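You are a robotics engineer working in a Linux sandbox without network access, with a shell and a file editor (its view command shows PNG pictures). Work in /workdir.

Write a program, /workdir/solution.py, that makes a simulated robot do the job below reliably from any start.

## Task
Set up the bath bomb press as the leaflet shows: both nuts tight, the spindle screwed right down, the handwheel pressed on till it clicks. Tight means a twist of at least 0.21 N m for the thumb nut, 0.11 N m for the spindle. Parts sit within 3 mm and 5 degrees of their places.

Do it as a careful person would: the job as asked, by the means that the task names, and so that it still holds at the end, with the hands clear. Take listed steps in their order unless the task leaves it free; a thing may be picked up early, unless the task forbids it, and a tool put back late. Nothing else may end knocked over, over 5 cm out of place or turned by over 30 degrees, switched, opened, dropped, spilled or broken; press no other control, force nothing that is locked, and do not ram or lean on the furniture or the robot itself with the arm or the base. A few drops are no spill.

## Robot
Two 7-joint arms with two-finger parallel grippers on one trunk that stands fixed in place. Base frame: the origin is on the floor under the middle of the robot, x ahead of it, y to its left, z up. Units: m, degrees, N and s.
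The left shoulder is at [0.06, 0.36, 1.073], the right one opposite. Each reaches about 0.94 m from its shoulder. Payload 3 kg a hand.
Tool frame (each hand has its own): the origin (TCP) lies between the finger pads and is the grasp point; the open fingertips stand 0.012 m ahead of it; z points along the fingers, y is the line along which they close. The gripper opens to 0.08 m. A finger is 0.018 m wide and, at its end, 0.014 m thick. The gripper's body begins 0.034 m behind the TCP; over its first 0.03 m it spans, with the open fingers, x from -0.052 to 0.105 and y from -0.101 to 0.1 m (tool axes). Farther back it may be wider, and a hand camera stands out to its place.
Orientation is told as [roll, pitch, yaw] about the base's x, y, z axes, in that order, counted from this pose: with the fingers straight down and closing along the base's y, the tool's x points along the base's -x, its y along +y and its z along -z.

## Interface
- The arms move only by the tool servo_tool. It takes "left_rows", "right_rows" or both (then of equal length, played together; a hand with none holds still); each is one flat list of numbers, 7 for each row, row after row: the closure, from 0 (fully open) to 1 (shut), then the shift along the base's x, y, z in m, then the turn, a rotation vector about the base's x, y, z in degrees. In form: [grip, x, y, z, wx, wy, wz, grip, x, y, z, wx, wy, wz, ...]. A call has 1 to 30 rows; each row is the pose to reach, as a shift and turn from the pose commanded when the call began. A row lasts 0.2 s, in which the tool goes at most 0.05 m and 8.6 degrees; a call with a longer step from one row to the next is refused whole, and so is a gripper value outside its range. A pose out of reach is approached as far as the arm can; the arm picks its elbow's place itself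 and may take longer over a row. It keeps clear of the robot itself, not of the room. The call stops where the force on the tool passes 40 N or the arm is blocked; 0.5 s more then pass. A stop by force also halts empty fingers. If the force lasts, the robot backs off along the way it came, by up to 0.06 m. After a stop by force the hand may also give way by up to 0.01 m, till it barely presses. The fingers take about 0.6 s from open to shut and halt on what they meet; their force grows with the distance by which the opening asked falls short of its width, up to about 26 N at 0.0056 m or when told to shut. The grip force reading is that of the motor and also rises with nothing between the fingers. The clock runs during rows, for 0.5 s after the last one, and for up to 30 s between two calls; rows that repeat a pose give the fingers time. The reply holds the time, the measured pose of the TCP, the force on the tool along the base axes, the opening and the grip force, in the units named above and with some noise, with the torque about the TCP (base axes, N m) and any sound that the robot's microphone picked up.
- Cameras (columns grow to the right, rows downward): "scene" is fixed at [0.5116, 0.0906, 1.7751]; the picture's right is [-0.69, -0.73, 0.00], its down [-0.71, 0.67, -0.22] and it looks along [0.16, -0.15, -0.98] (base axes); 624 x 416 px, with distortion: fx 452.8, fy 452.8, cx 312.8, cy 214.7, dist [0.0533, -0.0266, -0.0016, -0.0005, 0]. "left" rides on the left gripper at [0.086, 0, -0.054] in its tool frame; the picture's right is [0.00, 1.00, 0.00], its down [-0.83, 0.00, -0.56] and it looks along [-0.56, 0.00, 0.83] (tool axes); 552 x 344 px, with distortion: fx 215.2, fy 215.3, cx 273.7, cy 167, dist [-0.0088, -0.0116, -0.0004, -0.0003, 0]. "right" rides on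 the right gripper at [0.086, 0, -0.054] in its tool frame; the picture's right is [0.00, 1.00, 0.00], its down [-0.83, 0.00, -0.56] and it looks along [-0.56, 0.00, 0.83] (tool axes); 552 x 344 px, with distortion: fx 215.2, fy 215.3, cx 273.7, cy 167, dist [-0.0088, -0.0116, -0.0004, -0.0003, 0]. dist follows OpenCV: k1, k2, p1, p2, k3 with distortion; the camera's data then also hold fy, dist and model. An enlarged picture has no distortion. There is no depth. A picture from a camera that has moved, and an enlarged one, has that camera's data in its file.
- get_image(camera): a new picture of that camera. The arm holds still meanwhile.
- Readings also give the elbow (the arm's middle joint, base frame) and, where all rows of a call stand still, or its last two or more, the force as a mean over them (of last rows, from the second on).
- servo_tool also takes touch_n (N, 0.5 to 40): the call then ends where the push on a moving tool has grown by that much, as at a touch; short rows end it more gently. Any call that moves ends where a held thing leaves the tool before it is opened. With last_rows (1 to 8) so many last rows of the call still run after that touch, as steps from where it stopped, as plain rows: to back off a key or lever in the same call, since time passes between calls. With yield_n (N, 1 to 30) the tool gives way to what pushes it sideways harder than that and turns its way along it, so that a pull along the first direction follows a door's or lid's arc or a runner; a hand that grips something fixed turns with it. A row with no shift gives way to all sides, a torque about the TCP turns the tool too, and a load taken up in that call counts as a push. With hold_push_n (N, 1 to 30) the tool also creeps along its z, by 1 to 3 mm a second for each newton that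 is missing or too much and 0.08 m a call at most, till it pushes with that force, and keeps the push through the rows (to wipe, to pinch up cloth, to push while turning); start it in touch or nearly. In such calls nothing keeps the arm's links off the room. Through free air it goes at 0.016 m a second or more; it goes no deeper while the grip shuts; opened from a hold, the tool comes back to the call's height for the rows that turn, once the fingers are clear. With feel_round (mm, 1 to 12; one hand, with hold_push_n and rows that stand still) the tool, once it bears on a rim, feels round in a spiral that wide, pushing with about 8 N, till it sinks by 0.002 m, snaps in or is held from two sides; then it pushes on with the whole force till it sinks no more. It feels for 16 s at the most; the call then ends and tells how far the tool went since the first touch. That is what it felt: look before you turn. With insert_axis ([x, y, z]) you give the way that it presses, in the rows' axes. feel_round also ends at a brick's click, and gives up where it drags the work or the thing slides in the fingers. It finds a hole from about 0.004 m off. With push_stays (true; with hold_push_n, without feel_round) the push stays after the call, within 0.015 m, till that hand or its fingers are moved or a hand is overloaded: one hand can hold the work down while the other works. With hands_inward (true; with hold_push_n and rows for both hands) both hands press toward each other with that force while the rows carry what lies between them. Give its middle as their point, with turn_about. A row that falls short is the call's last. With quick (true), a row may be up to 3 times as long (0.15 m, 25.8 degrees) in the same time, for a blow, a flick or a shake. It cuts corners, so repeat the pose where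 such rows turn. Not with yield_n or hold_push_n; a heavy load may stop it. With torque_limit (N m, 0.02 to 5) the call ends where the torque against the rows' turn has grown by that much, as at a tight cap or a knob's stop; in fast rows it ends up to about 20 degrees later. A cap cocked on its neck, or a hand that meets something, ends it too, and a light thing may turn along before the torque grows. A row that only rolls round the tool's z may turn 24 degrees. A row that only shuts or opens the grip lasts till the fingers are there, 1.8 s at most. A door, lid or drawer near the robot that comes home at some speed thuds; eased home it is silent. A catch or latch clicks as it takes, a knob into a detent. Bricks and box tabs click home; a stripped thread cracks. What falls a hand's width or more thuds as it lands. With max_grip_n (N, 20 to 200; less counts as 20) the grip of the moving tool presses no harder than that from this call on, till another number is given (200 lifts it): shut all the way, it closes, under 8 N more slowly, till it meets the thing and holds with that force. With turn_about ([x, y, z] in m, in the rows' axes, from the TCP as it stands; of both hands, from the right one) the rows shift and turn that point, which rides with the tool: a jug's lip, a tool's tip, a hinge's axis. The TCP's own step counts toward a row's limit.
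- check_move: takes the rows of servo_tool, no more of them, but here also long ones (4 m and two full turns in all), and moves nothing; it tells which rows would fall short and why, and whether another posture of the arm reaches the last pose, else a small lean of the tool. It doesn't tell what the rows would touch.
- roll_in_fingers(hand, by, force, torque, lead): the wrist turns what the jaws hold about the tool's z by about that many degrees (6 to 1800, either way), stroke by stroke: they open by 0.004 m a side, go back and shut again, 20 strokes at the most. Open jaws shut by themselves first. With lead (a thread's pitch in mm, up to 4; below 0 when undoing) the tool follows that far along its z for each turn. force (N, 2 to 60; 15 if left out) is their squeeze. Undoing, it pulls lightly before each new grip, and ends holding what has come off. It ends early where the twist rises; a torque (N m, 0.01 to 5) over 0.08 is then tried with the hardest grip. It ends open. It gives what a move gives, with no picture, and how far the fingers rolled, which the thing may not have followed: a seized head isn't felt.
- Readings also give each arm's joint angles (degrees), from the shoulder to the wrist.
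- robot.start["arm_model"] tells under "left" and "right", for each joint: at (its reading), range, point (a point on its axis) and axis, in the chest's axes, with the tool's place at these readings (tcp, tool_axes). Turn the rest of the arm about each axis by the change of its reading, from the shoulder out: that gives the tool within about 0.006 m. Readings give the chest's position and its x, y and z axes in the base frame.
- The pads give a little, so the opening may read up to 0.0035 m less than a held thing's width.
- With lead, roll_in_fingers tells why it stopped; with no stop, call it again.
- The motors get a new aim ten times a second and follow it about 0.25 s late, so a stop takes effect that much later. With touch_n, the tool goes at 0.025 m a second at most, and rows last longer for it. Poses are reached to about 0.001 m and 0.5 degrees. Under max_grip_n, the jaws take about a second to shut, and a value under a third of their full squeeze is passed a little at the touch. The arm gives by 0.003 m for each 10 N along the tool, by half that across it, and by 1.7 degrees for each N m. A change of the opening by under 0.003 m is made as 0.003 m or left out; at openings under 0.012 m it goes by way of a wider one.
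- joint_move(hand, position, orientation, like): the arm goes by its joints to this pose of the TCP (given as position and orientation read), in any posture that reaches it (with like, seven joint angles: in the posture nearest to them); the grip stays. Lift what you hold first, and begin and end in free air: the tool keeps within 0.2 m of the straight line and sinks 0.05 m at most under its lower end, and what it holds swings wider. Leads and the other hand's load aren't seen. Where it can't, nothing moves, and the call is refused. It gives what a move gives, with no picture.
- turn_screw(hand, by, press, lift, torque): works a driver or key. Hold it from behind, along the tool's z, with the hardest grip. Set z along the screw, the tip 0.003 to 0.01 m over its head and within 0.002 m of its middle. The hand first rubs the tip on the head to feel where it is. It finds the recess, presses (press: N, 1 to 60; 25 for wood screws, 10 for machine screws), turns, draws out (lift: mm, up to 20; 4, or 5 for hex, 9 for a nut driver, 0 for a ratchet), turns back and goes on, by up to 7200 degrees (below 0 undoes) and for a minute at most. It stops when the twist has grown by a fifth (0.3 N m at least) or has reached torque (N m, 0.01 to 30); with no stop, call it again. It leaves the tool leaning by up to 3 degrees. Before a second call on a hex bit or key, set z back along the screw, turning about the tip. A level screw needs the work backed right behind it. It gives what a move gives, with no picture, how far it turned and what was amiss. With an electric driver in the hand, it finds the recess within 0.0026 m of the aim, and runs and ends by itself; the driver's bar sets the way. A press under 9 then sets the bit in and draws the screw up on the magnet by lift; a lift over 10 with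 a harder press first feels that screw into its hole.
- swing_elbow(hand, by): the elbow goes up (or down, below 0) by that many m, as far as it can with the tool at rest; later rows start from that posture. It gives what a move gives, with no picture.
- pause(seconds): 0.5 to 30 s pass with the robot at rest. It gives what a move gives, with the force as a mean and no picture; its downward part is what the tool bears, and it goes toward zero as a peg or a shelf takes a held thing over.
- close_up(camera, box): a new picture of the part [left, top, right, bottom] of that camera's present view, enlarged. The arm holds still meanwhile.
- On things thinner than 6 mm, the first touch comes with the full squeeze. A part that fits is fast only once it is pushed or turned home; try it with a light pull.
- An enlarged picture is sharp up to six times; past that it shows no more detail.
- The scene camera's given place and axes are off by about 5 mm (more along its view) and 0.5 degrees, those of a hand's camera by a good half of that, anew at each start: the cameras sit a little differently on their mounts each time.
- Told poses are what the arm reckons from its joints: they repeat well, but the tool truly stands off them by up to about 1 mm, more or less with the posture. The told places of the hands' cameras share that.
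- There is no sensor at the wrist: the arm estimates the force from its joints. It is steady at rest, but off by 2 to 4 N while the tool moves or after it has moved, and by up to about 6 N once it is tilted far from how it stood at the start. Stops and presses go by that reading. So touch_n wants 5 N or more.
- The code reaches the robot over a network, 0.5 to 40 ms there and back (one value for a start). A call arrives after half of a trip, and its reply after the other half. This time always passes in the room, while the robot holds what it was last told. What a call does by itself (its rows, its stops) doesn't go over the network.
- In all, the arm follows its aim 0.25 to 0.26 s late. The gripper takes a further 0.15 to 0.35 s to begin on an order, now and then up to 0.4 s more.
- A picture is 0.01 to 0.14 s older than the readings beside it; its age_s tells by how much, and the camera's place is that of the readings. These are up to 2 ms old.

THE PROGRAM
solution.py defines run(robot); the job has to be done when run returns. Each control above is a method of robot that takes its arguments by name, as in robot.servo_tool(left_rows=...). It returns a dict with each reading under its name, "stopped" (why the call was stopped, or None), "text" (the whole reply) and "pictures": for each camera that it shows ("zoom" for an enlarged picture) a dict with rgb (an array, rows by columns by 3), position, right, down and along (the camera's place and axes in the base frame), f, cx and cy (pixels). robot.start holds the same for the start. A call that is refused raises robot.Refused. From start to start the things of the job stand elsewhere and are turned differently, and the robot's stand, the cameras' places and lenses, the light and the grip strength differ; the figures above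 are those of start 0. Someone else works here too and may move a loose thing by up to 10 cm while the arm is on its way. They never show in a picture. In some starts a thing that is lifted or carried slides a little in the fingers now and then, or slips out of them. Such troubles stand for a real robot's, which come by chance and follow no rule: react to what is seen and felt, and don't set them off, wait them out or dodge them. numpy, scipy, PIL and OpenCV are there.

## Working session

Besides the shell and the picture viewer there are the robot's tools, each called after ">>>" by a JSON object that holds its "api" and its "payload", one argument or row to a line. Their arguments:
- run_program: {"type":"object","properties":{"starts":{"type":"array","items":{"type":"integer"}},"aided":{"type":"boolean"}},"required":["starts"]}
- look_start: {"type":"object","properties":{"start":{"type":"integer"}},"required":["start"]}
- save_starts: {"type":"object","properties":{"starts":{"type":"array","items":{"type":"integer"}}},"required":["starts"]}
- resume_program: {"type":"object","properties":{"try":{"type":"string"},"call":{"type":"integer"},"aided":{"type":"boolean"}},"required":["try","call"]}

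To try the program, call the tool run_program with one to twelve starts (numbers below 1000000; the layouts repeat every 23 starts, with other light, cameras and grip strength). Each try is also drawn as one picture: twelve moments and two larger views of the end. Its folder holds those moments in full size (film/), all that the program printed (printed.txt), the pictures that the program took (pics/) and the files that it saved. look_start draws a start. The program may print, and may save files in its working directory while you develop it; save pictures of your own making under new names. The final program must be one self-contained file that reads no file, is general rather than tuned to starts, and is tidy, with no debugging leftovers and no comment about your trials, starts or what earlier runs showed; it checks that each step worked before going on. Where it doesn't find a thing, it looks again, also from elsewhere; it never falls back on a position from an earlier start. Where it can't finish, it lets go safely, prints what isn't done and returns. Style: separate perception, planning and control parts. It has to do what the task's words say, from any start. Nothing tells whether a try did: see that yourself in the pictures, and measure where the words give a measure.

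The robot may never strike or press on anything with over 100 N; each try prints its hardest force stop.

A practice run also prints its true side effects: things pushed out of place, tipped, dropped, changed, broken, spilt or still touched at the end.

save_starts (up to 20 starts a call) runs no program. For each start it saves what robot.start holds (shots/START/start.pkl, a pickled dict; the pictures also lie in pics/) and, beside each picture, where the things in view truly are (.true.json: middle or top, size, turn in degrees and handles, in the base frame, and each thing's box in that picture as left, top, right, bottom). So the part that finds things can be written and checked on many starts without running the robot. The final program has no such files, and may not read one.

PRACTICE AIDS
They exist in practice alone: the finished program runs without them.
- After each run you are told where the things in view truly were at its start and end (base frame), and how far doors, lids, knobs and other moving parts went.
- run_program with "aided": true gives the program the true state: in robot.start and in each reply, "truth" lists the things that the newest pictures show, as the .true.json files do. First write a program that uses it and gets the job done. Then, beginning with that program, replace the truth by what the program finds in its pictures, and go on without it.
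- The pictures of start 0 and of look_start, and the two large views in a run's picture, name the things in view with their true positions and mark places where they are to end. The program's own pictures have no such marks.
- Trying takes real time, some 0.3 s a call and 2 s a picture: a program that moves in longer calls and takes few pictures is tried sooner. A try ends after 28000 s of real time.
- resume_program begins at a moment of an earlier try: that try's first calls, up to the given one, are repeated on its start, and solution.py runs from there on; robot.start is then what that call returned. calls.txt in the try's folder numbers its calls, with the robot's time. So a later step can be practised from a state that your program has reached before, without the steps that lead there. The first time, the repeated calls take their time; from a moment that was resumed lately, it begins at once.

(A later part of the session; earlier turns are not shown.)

```bash
cd /workdir; cat src/p3_perception.py
```

```text
# ======================================================================================
# Perception
# ======================================================================================

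# Bounds on log(red / green), log(blue / green) and log(green), against the table's grey.
COLOURS = {
    'teal': ((-2, -0.09), (-0.25, 0.25), (-2, 2)),
    'pink': ((0.29, 2), (-0.10, 0.25), (-2, 2)),
    'purple': ((0.05, 0.5), (0.15, 2), (-2, 2)),
    'brass': ((-0.2, 1), (-4, -0.56), (-2, 2)),
    'wood': ((0, 0.45), (-0.55, -0.14), (-1, 2)),
    'black': ((-0.25, 0.2), (-0.16, 0.2), (-4, -0.36)),
}
CLIPPED = 0.98

# How far a pose may be from its guess: shifts (m) and turns (degrees) along three axes.
FLAT = np.array([0.05, 0.05, 0.2 * MM, 0.03, 0.03, 30])
LOOSE = np.array([0.02, 0.02, 0.01, 20, 20, 20])
HELD = np.array([4 * MM, 0.3 * MM, 4 * MM, 0.7, 8, 1])
GUIDE = np.array([1.5 * MM, 1.5 * MM, 0.2 * MM, 0.05, 0.05, 0.5])
ON_THREAD = np.array([0.5 * MM, 0.5 * MM, 2 * MM, 0.05, 0.05, 0.5])
MOUNT = np.array([2.5 * MM, 2.5 * MM, 4 * MM, 0.3, 0.3, 0.3])
RADIANS = np.array([1, 1, 1] + [np.pi / 180] * 3)

Match = namedtuple('Match', 'edges colour count')
Sighting = namedtuple('Sighting', 'points gradients offsets strengths scales')


def moved(pose, twist, point):
    return shift(twist[:3]) @ turn_in_place(pose, twist[3:], point)


def sample(image, pixels):
    """The image's values at these pixels; zero outside it."""
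    height, width = image.shape[:2]
    column, row = np.moveaxis(np.rint(np.clip(pixels, -1, 9999)).astype(int), -1, 0)
    inside = (column >= 0) & (row >= 0) & (column < width) & (row < height)
    values = image.reshape(height * width, -1)[np.where(inside, row * width + column, 0)]
    return values * inside[..., None], inside


class Camera:
    """What is learnt about a hand camera: the error of its mount, and its colour cast."""

    def __init__(self):
        self.mount = np.zeros(6)
        self.grey = np.zeros(3)

    def balance(self, views):
        spots = grid(np.arange(0.6, 0.95, 0.01), np.arange(-0.6, 0.6, 0.01), [TABLE])
        seen = [sample(view.logs[:240], view.project(spots)[0]) for view in views]
        logs = np.vstack([values[inside] for values, inside in seen])
        warmth = logs[:, 0] - logs[:, 2]
        low, high = np.percentile(warmth, [15, 50])
        self.grey = np.median(logs[(warmth >= low) & (warmth <= high)], 0)


class View:
    """An undistorted picture from a hand camera."""

    def __init__(self, picture, camera, tool, opening):
        self.camera, self.tool = camera, tool
        self.fingers = fingers(tool, opening)
        left, _, right = np.linalg.svd(np.transpose([picture[key] for key in ('right', 'down', 'along')]))
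        self.told = shift(picture['position'])
        self.told[:3, :3] = left @ right
        self.focal, self.middle = picture['f'], np.array([picture['cx'], picture['cy']])
        self.rgb = picture['rgb']
        self.image = cv2.GaussianBlur(np.sqrt(self.rgb.astype(np.float32) / 255), (0, 0), 0.8)
        self.glare = self.image[..., 1] > CLIPPED
        self.heeded = np.ones(self.rgb.shape[:2], np.uint8)
        self.maps = {}

    @property
    def logs(self):
        return np.log(255 * self.image ** 2 + 8)

    @property
    def pose(self):
        return self.told @ shift(self.camera.mount[:3]) @ turn(self.camera.mount[3:])

    def project(self, points):
        local = to_local(self.pose, points)
        depth = np.maximum(local[..., 2:], 1e-3)
        return self.focal * local[..., :2] / depth + self.middle, depth[..., 0]

    def scale(self, point):
        """Pixels to a metre at this point."""
        return self.focal / max(0.05, self.project(point)[1])

    def shows(self, point):
        return bool(sample(self.image, self.project(point)[0])[1])

    def without(self, things, colour=None):
        """A copy whose maps leave out what these things, or this colour, account for."""
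        view = copy.copy(self)
        view.heeded, view.maps = self.heeded.copy(), {}
        if colour:
            patches = cv2.blur(self.colour_map(colour), (9, 9)) > 0.6
            view.heeded[cv2.dilate(patches.astype(np.uint8), np.ones((15, 15))) > 0] = 0
        for thing in (*things, *self.fingers):
            for solid in thing.shape.solids:
                pixels, depth = self.project(to_world(thing.pose, solid.skin(min(0.03, thing.shape.radius / 5))[0]))
                if (depth > 0.02).sum() < 3:
                    continue
                hull = cv2.convexHull(np.rint(pixels[depth > 0.02]).astype(np.int32))
                cv2.polylines(view.heeded, [hull], True, 0, 5)
                if solid not in PLATES:
                    cv2.fillConvexPoly(view.heeded, hull, 0)
        return view

    def edge_map(self, blur):
        """Edges as vectors of twice their normal's angle, spread over some pixels."""
        level = max(0, round(2 * np.log2(blur)))
        if 'edges' not in self.maps:
            dx, dy = (cv2.Sobel(self.image, cv2.CV_32F, *order) / 4 for order in ((1, 0), (0, 1)))
            doubled = np.dstack([dot(dx, dx) - dot(dy, dy), 2 * dot(dx, dy)])
            power = length(doubled)
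            angle = np.arctan2(doubled[..., 1], doubled[..., 0]) / 2
            rows, columns = np.indices(power.shape, np.float32)
            beside = [cv2.remap(power, columns + s * np.cos(angle), rows + s * np.sin(angle), cv2.INTER_LINEAR)
                      for s in (-1, 1)]
            ridge = (power >= np.maximum(*beside)) * self.heeded
            self.maps['edges'] = doubled * (ridge / (power + 0.05 ** 2))[..., None]
        if level not in self.maps:
            sigma = 2 ** (level / 2)
            field = cv2.GaussianBlur(self.maps['edges'], (0, 0), sigma) * np.float32(2.5 * sigma)
            self.maps[level] = field / np.maximum(length(field), 1)[..., None]
        return self.maps[level]

    def colour_map(self, colour):
        """How much each pixel has this colour. Steel has none, and shows by its edges."""
        if colour is None:
            return length(self.edge_map(1))
        if colour not in self.maps:
            red, green, blue = np.moveaxis(self.logs - self.camera.grey, -1, 0)
            unseen_red = 0.25 * ((self.image[..., 0] > CLIPPED) & ~self.glare)
            margins = [np.minimum(value + extra - low, high - value) for value, extra, (low, high)
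                       in zip((red - green, blue - green, green), (unseen_red, 0, 0), COLOURS[colour])]
            self.maps[colour] = np.clip(0.5 + np.min(margins, 0) / 0.08, 0, 1).astype(np.float32) * self.heeded
        return self.maps[colour]

    def nearest_edges(self, pixels, normals, reach):
        """How far along each normal the likeliest edge lies, and how strong it is."""
        half = int(np.clip(3 * reach.max(), 4, 60))
        steps = np.arange(-half - 2, half + 3)
        along = normals[:, ::-1] * (1, -1)
        profile = 0
        for aside in (-2, 0, 2):
            spots = ((pixels + aside * along)[:, None] + normals[:, None] * steps[:, None]).astype(np.float32)
            profile = profile + cv2.remap(self.image, spots, None, cv2.INTER_LINEAR, borderMode=cv2.BORDER_REPLICATE) / 3
        slope = length(profile[:, 2:] - profile[:, :-2])
        before, here, after = slope[:, :-2], slope[:, 1:-1], slope[:, 2:]
        steps = steps[2:-2]
        score = ((here >= before) & (here >= after)) * here ** 2 / (here ** 2 + 0.04 ** 2)
        score = score * np.exp(-0.5 * (steps / reach[:, None]) ** 2)
        best = np.arange(len(pixels)), score.argmax(1)
        between = 0.5 * (before - after)[best] / np.minimum((before - 2 * here + after)[best], -1e-6)
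        return steps[best[1]] + np.clip(between, -0.5, 0.5), score[best]

    def unhidden(self, points, things):
        eye = origin(self.pose)
        seen = sample(self.image[4:-4, 4:-4, :1], self.project(points)[0] - 4)[1]
        for thing in (*things, *self.fingers):
            if seen.any():
                seen[seen] = ~thing.hides(points[seen], eye)
        return seen

    def sight(self, thing, others, reach):
        """Pairs the thing's visible edge points with edges in the picture."""
        pose = self.pose
        points, tangents, facing = thing.shape.outline(to_local(thing.pose, origin(pose))[None])
        points, tangents = to_world(thing.pose, points[facing]), tangents[facing[0]] @ thing.pose[:3, :3].T
        seen = self.unhidden(points, [thing, *others])
        if not seen.any():
            return None
        points, tangents = points[seen], tangents[seen]
        pixels, depth = self.project(points)
        across = np.cross(points - origin(pose), tangents) @ pose[:3, :3]
        across /= length(across[:, :2])[:, None] + 1e-12
        scales = self.focal / depth
        offsets, strengths = self.nearest_edges(pixels, across[:, :2], np.maximum(reach * scales, 1.2))
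        return Sighting(points, scales[:, None] * across @ pose[:3, :3].T, offsets, strengths, scales)


def refine(things, views, others, spread, reaches=(4, 2.5, 1.5, 1, 0.7), axes=np.eye(4), cameras=()):
    """Moves the things till their edges lie on those in the views.

    spread holds each near its guess, along the given axes. reaches (mm) is how far to
    look for edges in each round. The mounts of the listed cameras are corrected as well.
    """
    guesses = [(thing.pose, thing.centre) for thing in things]
    state = np.concatenate([np.zeros(6 * len(things)), *(camera.mount for camera in cameras)])
    prior = np.diag(np.concatenate([np.tile(spread, len(things)), np.tile(MOUNT, len(cameras))]) ** -2.0)
    basis = axes[:3, :3]
    for reach in reaches:
        slopes, offsets, weights, noises = [], [], [], []
        for view in views:
            for k, thing in enumerate(things):
                seen = view.sight(thing, [other for other in (*things, *others) if other is not thing], reach * MM)
                if seen is None:
                    continue
                slope = np.zeros((len(seen.points), len(state) // 6, 2, 3))
                slope[:, k] = np.stack([seen.gradients, np.cross(seen.points - thing.centre, seen.gradients)], 1) @ basis
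                if view.camera in cameras:
                    lever = np.cross(seen.points - origin(view.pose), seen.gradients)
                    slot = len(things) + cameras.index(view.camera)
                    slope[:, slot] = -np.stack([seen.gradients, lever], 1) @ view.pose[:3, :3]
                slopes.append(slope.reshape(len(slope), -1) * np.tile(RADIANS, len(state) // 6))
                offsets.append(seen.offsets)
                weights.append(seen.strengths)
                noises.append(np.hypot(0.6, 0.2 * reach * MM * seen.scales))
        if not slopes:
            return
        slope, offset, weight, noise = map(np.concatenate, (slopes, offsets, weights, noises))
        step, trust = np.zeros(len(state)), np.ones(len(offset))
        for _ in range(5):
            weighted = slope.T * (0.15 * weight * trust / noise ** 2)
            step = np.linalg.solve(weighted @ slope + prior, weighted @ offset - prior @ state)
            trust = 1 / (1 + ((offset - slope @ step) / noise) ** 2)
        state = state + step
        twists = state.reshape(-1, 6)
        for thing, (pose, centre), twist in zip(things, guesses, twists):
            thing.pose = moved(pose, (twist.reshape(2, 3) @ basis.T).ravel(), centre)
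        for camera, twist in zip(cameras, twists[len(things):]):
            camera.mount = twist


def match(thing, views, others, reach=0.8):
    """The share of the thing's visible edges, and of its colour, that the views bear out."""
    others = [other for other in others if other is not thing]
    strengths, coloured, heeded, visible = [np.zeros(0)], 0, 0, 0
    for view in views:
        seen = view.sight(thing, others, reach * MM)
        if seen is None:
            continue
        strengths.append(seen.strengths)
        if thing.shape.colour:
            points, normals = thing.shape.body
            points = to_world(thing.pose, points - MM * normals)
            facing = dot(unit(origin(view.pose) - points), normals @ thing.pose[:3, :3].T) > 0.3
            pixels = view.project(points[facing & view.unhidden(points, others)])[0]
            colour, glare, heed = (sample(layer, pixels)[0] for layer in (view.colour_map(thing.shape.colour), view.glare, view.heeded))
            coloured += np.maximum(colour, 0.5 * glare * heed).sum()
            heeded += heed.sum()
            visible += len(pixels)
    strengths = np.concatenate(strengths)
    colour = coloured / max(heeded, 0.35 * visible) if visible else 1.0
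    return Match(strengths.sum() / (len(strengths) + 3), colour, len(strengths))


def agreement(shape, poses, views, blur):
    """A quick score for many poses of a shape, which ignores what hides what."""
    body, normals = (values[::max(1, len(values) // 30)] for values in shape.body)
    scores = []
    for batch in np.array_split(poses, len(poses) // 2000 + 1):
        edges = colour = edge_count = colour_count = 0
        for view in views:
            to_camera = relative(view.pose, batch)
            eyes = -np.einsum('nji,nj->ni', to_camera[:, :3, :3], origin(to_camera))
            points, tangents, facing = shape.outline(eyes, rough=True)
            to_camera = to_camera.astype(np.float32)
            points = to_world(to_camera, points.astype(np.float32))
            tangents = tangents.astype(np.float32) @ np.swapaxes(to_camera[:, :3, :3], 1, 2)
            flat = points[..., :2] / np.maximum(points[..., 2:], 1e-3)
            du, dv = np.moveaxis(tangents[..., :2] - flat * tangents[..., 2:], -1, 0)
            field = view.edge_map(blur * view.scale(np.median(origin(poses), 0)))
            field = sample(field, view.focal * flat + view.middle)[0]
            response = (field[..., 0] * (dv * dv - du * du) - 2 * field[..., 1] * du * dv) / (du * du + dv * dv + 1e-9)
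            edges, edge_count = edges + dot(response, facing), edge_count + facing.sum(1)
            if shape.colour:
                facing = eyes @ normals.T > dot(normals, body)
                points = to_world(to_camera, body - 2 * MM * normals)
                pixels = view.focal * points[..., :2] / np.maximum(points[..., 2:], 1e-3) + view.middle
                colour = colour + dot(sample(view.colour_map(shape.colour), pixels)[0][..., 0], facing)
                colour_count = colour_count + facing.sum(1)
        scores.append(edges / (edge_count + 5) + 0.5 * colour / (colour_count + 1))
    return np.concatenate(scores)


def grounded(shape, turns):
    """These attitudes, as poses that rest on a level surface with the centre over its origin."""
    lowest = to_world(turns, shape.skin)[..., 2].min(1)
    return shift(-(turns[:, :3, :3] @ shape.centre) * (1, 1, 0) - lowest[:, None] * Z) @ turns


def attitudes(shape, step):
    """The ways a shape may be found resting."""
    fine = np.degrees(2 * step / shape.radius)
    rests = []
    for tilt in shape.tilts or (0,):
        ways = spaced(0, 360, fine / max(1e-3, np.sin(np.radians(tilt))))
        spins = spaced(0, shape.period, fine)
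        rests += [about(Z, way) @ about(Y, tilt) @ about(Z, spin) for way in ways for spin in spins]
    rests = grounded(shape, np.array(rests))
    return np.concatenate([rests, shift(RAIL_HEIGHT * Z) @ rests]) if shape is CROSSBAR else rests


def floor_under(points, things):
    """The height of the table, board or stand under these points."""
    floor = np.full(points.shape[:-1], TABLE)
    for thing in things:
        plate = thing.shape.solids[0]
        if plate in PLATES:
            over = plate.distance(to_local(thing.pose, points) * (1, 1, 0) + 5 * MM * Z) < 0
            floor[over] = TABLE + plate.levels[-1]
    return floor


def likely_spots(shape, views, area, known, step):
    """Free places on the table or boards where the views show something of the shape's kind."""
    spots = grid(np.arange(area[0], area[1], step), np.arange(area[2], area[3], step), [TABLE])
    if shape.tilts is None:
        if shape.colour is None:
            return spots
        middles = spots + 0.01 * Z
    else:
        spots[:, 2] = floor_under(spots, known)
        middles = spots + (0.014 if shape is SPINDLE else 1.4 * shape.centre[2]) * Z
    total = count = 0
    for view in views:
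        cue = cv2.GaussianBlur(view.colour_map(shape.colour), (0, 0), min(shape.radius / 4, 0.01) * view.scale(middles.mean(0)))
        values, inside = sample(cue, view.project(middles)[0])
        total, count = total + values[:, 0], count + inside
    cue = total / np.maximum(count, min(2, len(views)))
    for thing in known:
        if shape.tilts is None:
            cue[thing.distance(spots + 5 * MM * Z) < 0.04] = 0
        else:
            cue[thing.distance(spots + 0.012 * Z) < (0.003 if thing.shape not in (BOARD, STAND) else -1)] = 0
    best = np.argsort(-cue)[:1500]
    return spots[best[cue[best] > (0.5 if shape is SPINDLE else 0.25) * cue.max()]] if cue.max() > 0.1 else spots[:0]


def distinct(shape, poses, scores, count):
    """The best poses that differ from each other."""
    centres, chosen = to_world(poses, shape.centre[None])[:, 0], []
    scores = scores.copy()
    while len(chosen) < count and scores.max() > -9:
        best = scores.argmax()
        chosen.append(poses[best])
        alike = angle_between(axis_of(poses), axis_of(poses[best])) < 35
        if shape.period >= 180:
            alike &= np.abs(axis_of(poses, 0) @ axis_of(poses[best], 0)) > 0.9
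        scores[alike & (length(centres - centres[best]) < 0.3 * shape.radius)] = -9
    return np.array(chosen)


def climb(shape, poses, views, step):
    """Improves each pose by trying small changes of it, ever finer."""
    random = np.random.default_rng(0)
    free = np.array([1, 1, 0.8, 0.25, 0.25, 1] if shape.tilts else [1, 1, 0, 0, 0, 1])
    for size in step * np.array([1, 0.8, 0.6, 0.45, 0.3]):
        twists = random.normal(size=(len(poses), 50, 6)) * free * 0.7 * np.repeat([size, np.degrees(size / shape.radius)], 3)
        twists[:, 0] = 0
        centres = to_world(poses, shape.centre[None])
        trials = shift(twists[..., :3] + centres) @ turn(twists[..., 3:]) @ shift(-centres) @ poses[:, None]
        scores = agreement(shape, trials.reshape(-1, 4, 4), views, 0.7 * size).reshape(len(poses), -1)
        poses = trials[np.arange(len(poses)), scores.argmax(1)]
    return poses, scores.max(1)


def merit(thing, found, views):
    """Favours the pose that explains the most. Ridges fit many poses, so there the area covered counts."""
    value = (found.edges * min(1, 0.5 + found.colour) - 0.4) * np.sqrt(found.count)
    if thing.shape is SPINDLE:
        for view in views:
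            scale = view.scale(thing.centre) * MM
            covered = view.heeded - view.without([thing]).heeded
            value += (covered * (view.colour_map(None) - 0.2)).sum() / scale ** 2 / 60
    return value


def convincing(found):
    return found.edges > 0.5 and found.colour > 0.3 and found.count >= 20


def absent(found):
    return found.edges < 0.42 and found.count >= 20


def best_fit(shape, poses, views, known, step, spread, axes=np.eye(4)):
    """The best fitting thing that grows out of these poses; None if none convinces."""
    results = []
    for pose in poses:
        thing = Thing(shape, pose)
        refine([thing], views, known, spread, np.array([0.6, 0.4, 0.3, 0.2, 0.15, 0.12]) * step / MM, axes)
        results.append((thing, match(thing, views, known, step / MM / 6)))
    thing, found = max(results, key=lambda result: merit(*result, views))
    return thing if convincing(found) else None


def find(shape, views, known, area=WORK_AREA, guess=None):
    """Searches an area of the table for a thing of this shape; None if there is none."""
    step = float(np.clip(shape.radius / 12, 5 * MM, 15 * MM))
    views = [view.without(known, 'teal' if shape in (SLEEVE, SPINDLE) else None) for view in views]
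    spots = likely_spots(shape, views, area, known, step)
    poses = [] if guess is None else [guess]
    if len(spots):
        rests = attitudes(shape, step)
        if shape is LEAFLET:
            rests = rests[axis_of(rests, 1)[:, 0] > 0.8]
        seeds = (shift(spots)[:, None] @ rests).reshape(-1, 4, 4)
        seeds = distinct(shape, seeds, agreement(shape, seeds, views, 0.8 * step), 14)
        poses += list(distinct(shape, *climb(shape, seeds, views, step), 5))
    return best_fit(shape, poses, views, known, step, LOOSE if shape.tilts else FLAT) if poses else None


def refit(thing, views, known, spread, scatter=3 * MM, turns=(0,)):
    """Measures a thing that is close to where it was; tells whether it was there."""
    others = [other for other in known if other is not thing]
    offsets = scatter * np.array([(0, 0, 0), X, -X, Y, -Y])
    poses = [shift(offset) @ thing.pose @ about(Z, angle) for angle in turns for offset in offsets]
    found = best_fit(thing.shape, poses, views, others, max(5 * MM, scatter), spread)
    if found:
        thing.pose = found.pose
    return bool(found)


def gauge(held, view, known):
    """The held part's pose in the tool frame, after any slide in the fingers; None if it isn't seen."""
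    view, shape = view.without([]), held.shape
    x, z, pitch, skew = grid(*[np.arange(-12, 13, 3) * MM] * 2, np.arange(-30, 31, 7.5),
                             np.arange(-24, 25, 12) if shape is SPINDLE else [0]).T
    slides = view.tool @ shift(np.outer(x, X) + np.outer(z, Z)) @ about(Z, skew) @ about(Y, pitch) @ held.pose
    poses = [view.tool @ held.pose, *distinct(shape, slides, agreement(shape, slides, [view], 2 * MM), 3)]
    found = best_fit(shape, poses, [view], known, 5 * MM, HELD, view.tool)
    return found and relative(view.tool, found.pose)


def find_fixtures(boards, views):
    """The holder and the rails that one of the boards carries."""
    frames = np.array([board.pose @ about(Z, half) for board in boards for half in (0, 180)])
    frame = frames[agreement(HOLDER, frames @ HOLDER_ON_BOARD, views, 3 * MM).argmax()]
    holder = Thing(HOLDER, frame @ HOLDER_ON_BOARD)
    return [holder, Thing(RAILS, frame)] if refit(holder, views, [], FLAT) else []


def find_table_edge(views, limit):
    """The table's near edge, with the x axis of its pose pointing across the table."""
    x, yaw = grid(np.arange(limit - 0.25, limit, 0.005), np.arange(-15, 15.1, 0.5)).T
    poses = shift(np.outer(x, X) + TABLE * Z) @ about(Z, yaw)
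    return Thing(TABLE_EDGE, poses[agreement(TABLE_EDGE, poses, views, 4 * MM).argmax()])


def find_wall(views, edge):
    """The wall that the table's right end stands against; of likely lines, the nearest."""
    poses = edge.pose @ shift(np.outer(np.arange(-0.48, -0.9, -0.004), Y))
    scores = agreement(WALL, poses, views, 4 * MM)
    return Thing(WALL, poses[np.argmax(scores >= 0.7 * scores.max())])


def around(point, half):
    return point[0] - half, point[0] + half, point[1] - half, point[1] + half


class Scene:
    """Everything found so far, apart from what a hand holds."""

    def __init__(self):
        self.things, self.fitted = [], []
        self.stand = self.edge = None

    def add(self, thing):
        if thing:
            self.things.append(thing)
        return thing

    def forget(self, thing):
        self.things, self.fitted = self.others(thing), [part for part in self.fitted if part is not thing]

    def others(self, thing):
        return [other for other in self.things if other is not thing]

    def loose(self, shape):
        return [thing for thing in self.things if thing.shape is shape and thing not in self.fitted]

    def riders(self, plate):
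        """The things that rest on a board or on the stand."""
        return [thing for thing in self.others(plate)
                if thing.shape.solids[0] not in PLATES and floor_under(thing.centre[None], [plate])[0] > TABLE]

    def carry(self, things, change):
        for thing in things:
            thing.pose = change @ thing.pose
```

```bash
cd /workdir; ls runs | tail -12; cat last show tr; grep -n -i "spindle" runs/027_start7/log.txt | cut -c1-220 | head -40
```

```text
023_start2
024_start0
024_start2
025_start1
025_start3
025_start4
025_start5
026_start3
027_start11
027_start3
027_start7
027_start8
#!/bin/bash
cd /workdir/runs; d=$(ls -d * | sort -n | tail -${2:-1} | head -1); echo $d; cat $d/log.txt | cut -c1-${1:-200}
#!/bin/bash
# show nth from to width
cd /workdir; ./last ${4:-190} $1 | sed -n "/${2:-DONE s}/,${3:+/$3/}$([ -z "$3" ] && echo '$')p" | grep -v "refine in pick" | sed -E "s/stopped in row [0-9]* \([a-z]* hand\): //; s/; cp now lies.*//; s/'hand': '[a-z]*', //; s/'force': 15, //; s/ +/ /g"
#!/bin/bash
# tr nth before after
cd /workdir; ./last 220 $1 | sed -E "s/stopped in row [0-9]* \([a-z]* hand\): //; s/; cp now lies.*//; s/'hand': '[a-z]*', //; s/'force': 15, //; s/ +/ /g" | grep -v "force changed by as much" > /tmp/tr.txt; head -1 /tmp/tr.txt; grep -B${2:-3} -A${3:-2} -E "Trouble|Traceback|passed its limit|blocked" /tmp/tr.txt | cut -c1-170
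19:   92/  89 #61    find  spindle [ 0.8806 -0.1857  0.755 ] t96 ERR [-1.4 -1.7 -1. ] t94 e0.64 c1.00 n274 o16
110:  536/ 483 #329    find  spindle [ 0.8817 -0.1852  0.7559] t94 ERR [-0.3 -1.2 -0.1] t94 e0.75 c1.00 n209 o59
111:  536/ 506 #329   plan spindle None
114:  609/ 560 #360    find  spindle [ 0.8385 -0.1854  0.7552] t90 ERR [-0.5 -1.4  1.2] t90 e0.72 c1.00 n216 o62
115:  609/ 568 #360   plan spindle right cost 0.7 lean 15 w28/38 final False
116:  629/ 580 #367    refine in pick spindle [ 0.8385 -0.1854  0.7551] t90 ERR [-0.5 -1.4  1.1] t90 by [ 0.   0.  -0.1] e0.51 c1.00 n120 o63 
118:  635/ 586 #371    gauge spindle [ 0.8363 -0.1858  0.8017] t90 ERR [-2.7 -1.8 -1.3] t90 e0.76 c1.00 n100 slid [-2.2 -0.3  2.4] [ 0.2  0.  -0.8] o64
120:  644/ 594 #373 PRINT Trouble: the spindle slipped out of the fingers.
123:  672/ 617 #392    find spindle None e0.26 c1.00 n298 o66
124:  684/ 628 #401    find spindle None e0.24 c1.00 n277 o67
125:  700/ 640 #409    find spindle None e0.22 c1.00 n326 o68
126:  713/ 650 #418    find  spindle [ 0.9184 -0.0608  0.7452] t99 ERR [651.4 113.2 731.2] t90 e0.56 c1.00 n203 o69
127:  722/ 657 #424    find spindle None e0.46 c1.00 n122 o70
128:  744/ 672 #439    find spindle None e0.30 c1.00 n366 o71
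129:  756/ 682 #447    find spindle None e0.19 c1.00 n221 o72
130:  768/ 691 #457    find spindle None e0.17 c1.00 n349 o73
131:  792/ 708 #470    find spindle None e0.24 c1.00 n268 o74
132:  804/ 718 #479    find spindle None e0.45 c1.00 n280 o75
133:  819/ 731 #487    find spindle None e0.22 c1.00 n335 o76
134:  835/ 742 #496    find spindle None e0.20 c1.00 n312 o77
135:  835/ 742 #496 PRINT Trouble: the spindle is nowhere to be seen.
138:  860/ 760 #512    find spindle None e0.26 c1.00 n362 o79
139:  870/ 768 #520    find spindle None  o80
140:  890/ 782 #533    find spindle None e0.40 c1.00 n249 o81
141:  911/ 797 #545    find spindle None e0.32 c1.00 n368 o82
142:  938/ 815 #560    find spindle None  o83
143:  962/ 832 #573    find spindle None e0.28 c1.00 n298 o84
144:  988/ 850 #586    find spindle None e0.27 c1.00 n202 o85
145: 1005/ 862 #596    find spindle None e0.28 c1.00 n356 o86
146: 1024/ 875 #608    find spindle None e0.27 c1.00 n309 o87
147: 1048/ 892 #622    find spindle None e0.27 c1.00 n305 o88
148: 1061/ 903 #630    find spindle None e0.22 c1.00 n234 o89
149: 1061/ 903 #630 PRINT Trouble: the spindle is nowhere to be seen.
152: 1111/ 938 #657 PRINT Not done: spindle screwed down, handwheel pressed on.
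```

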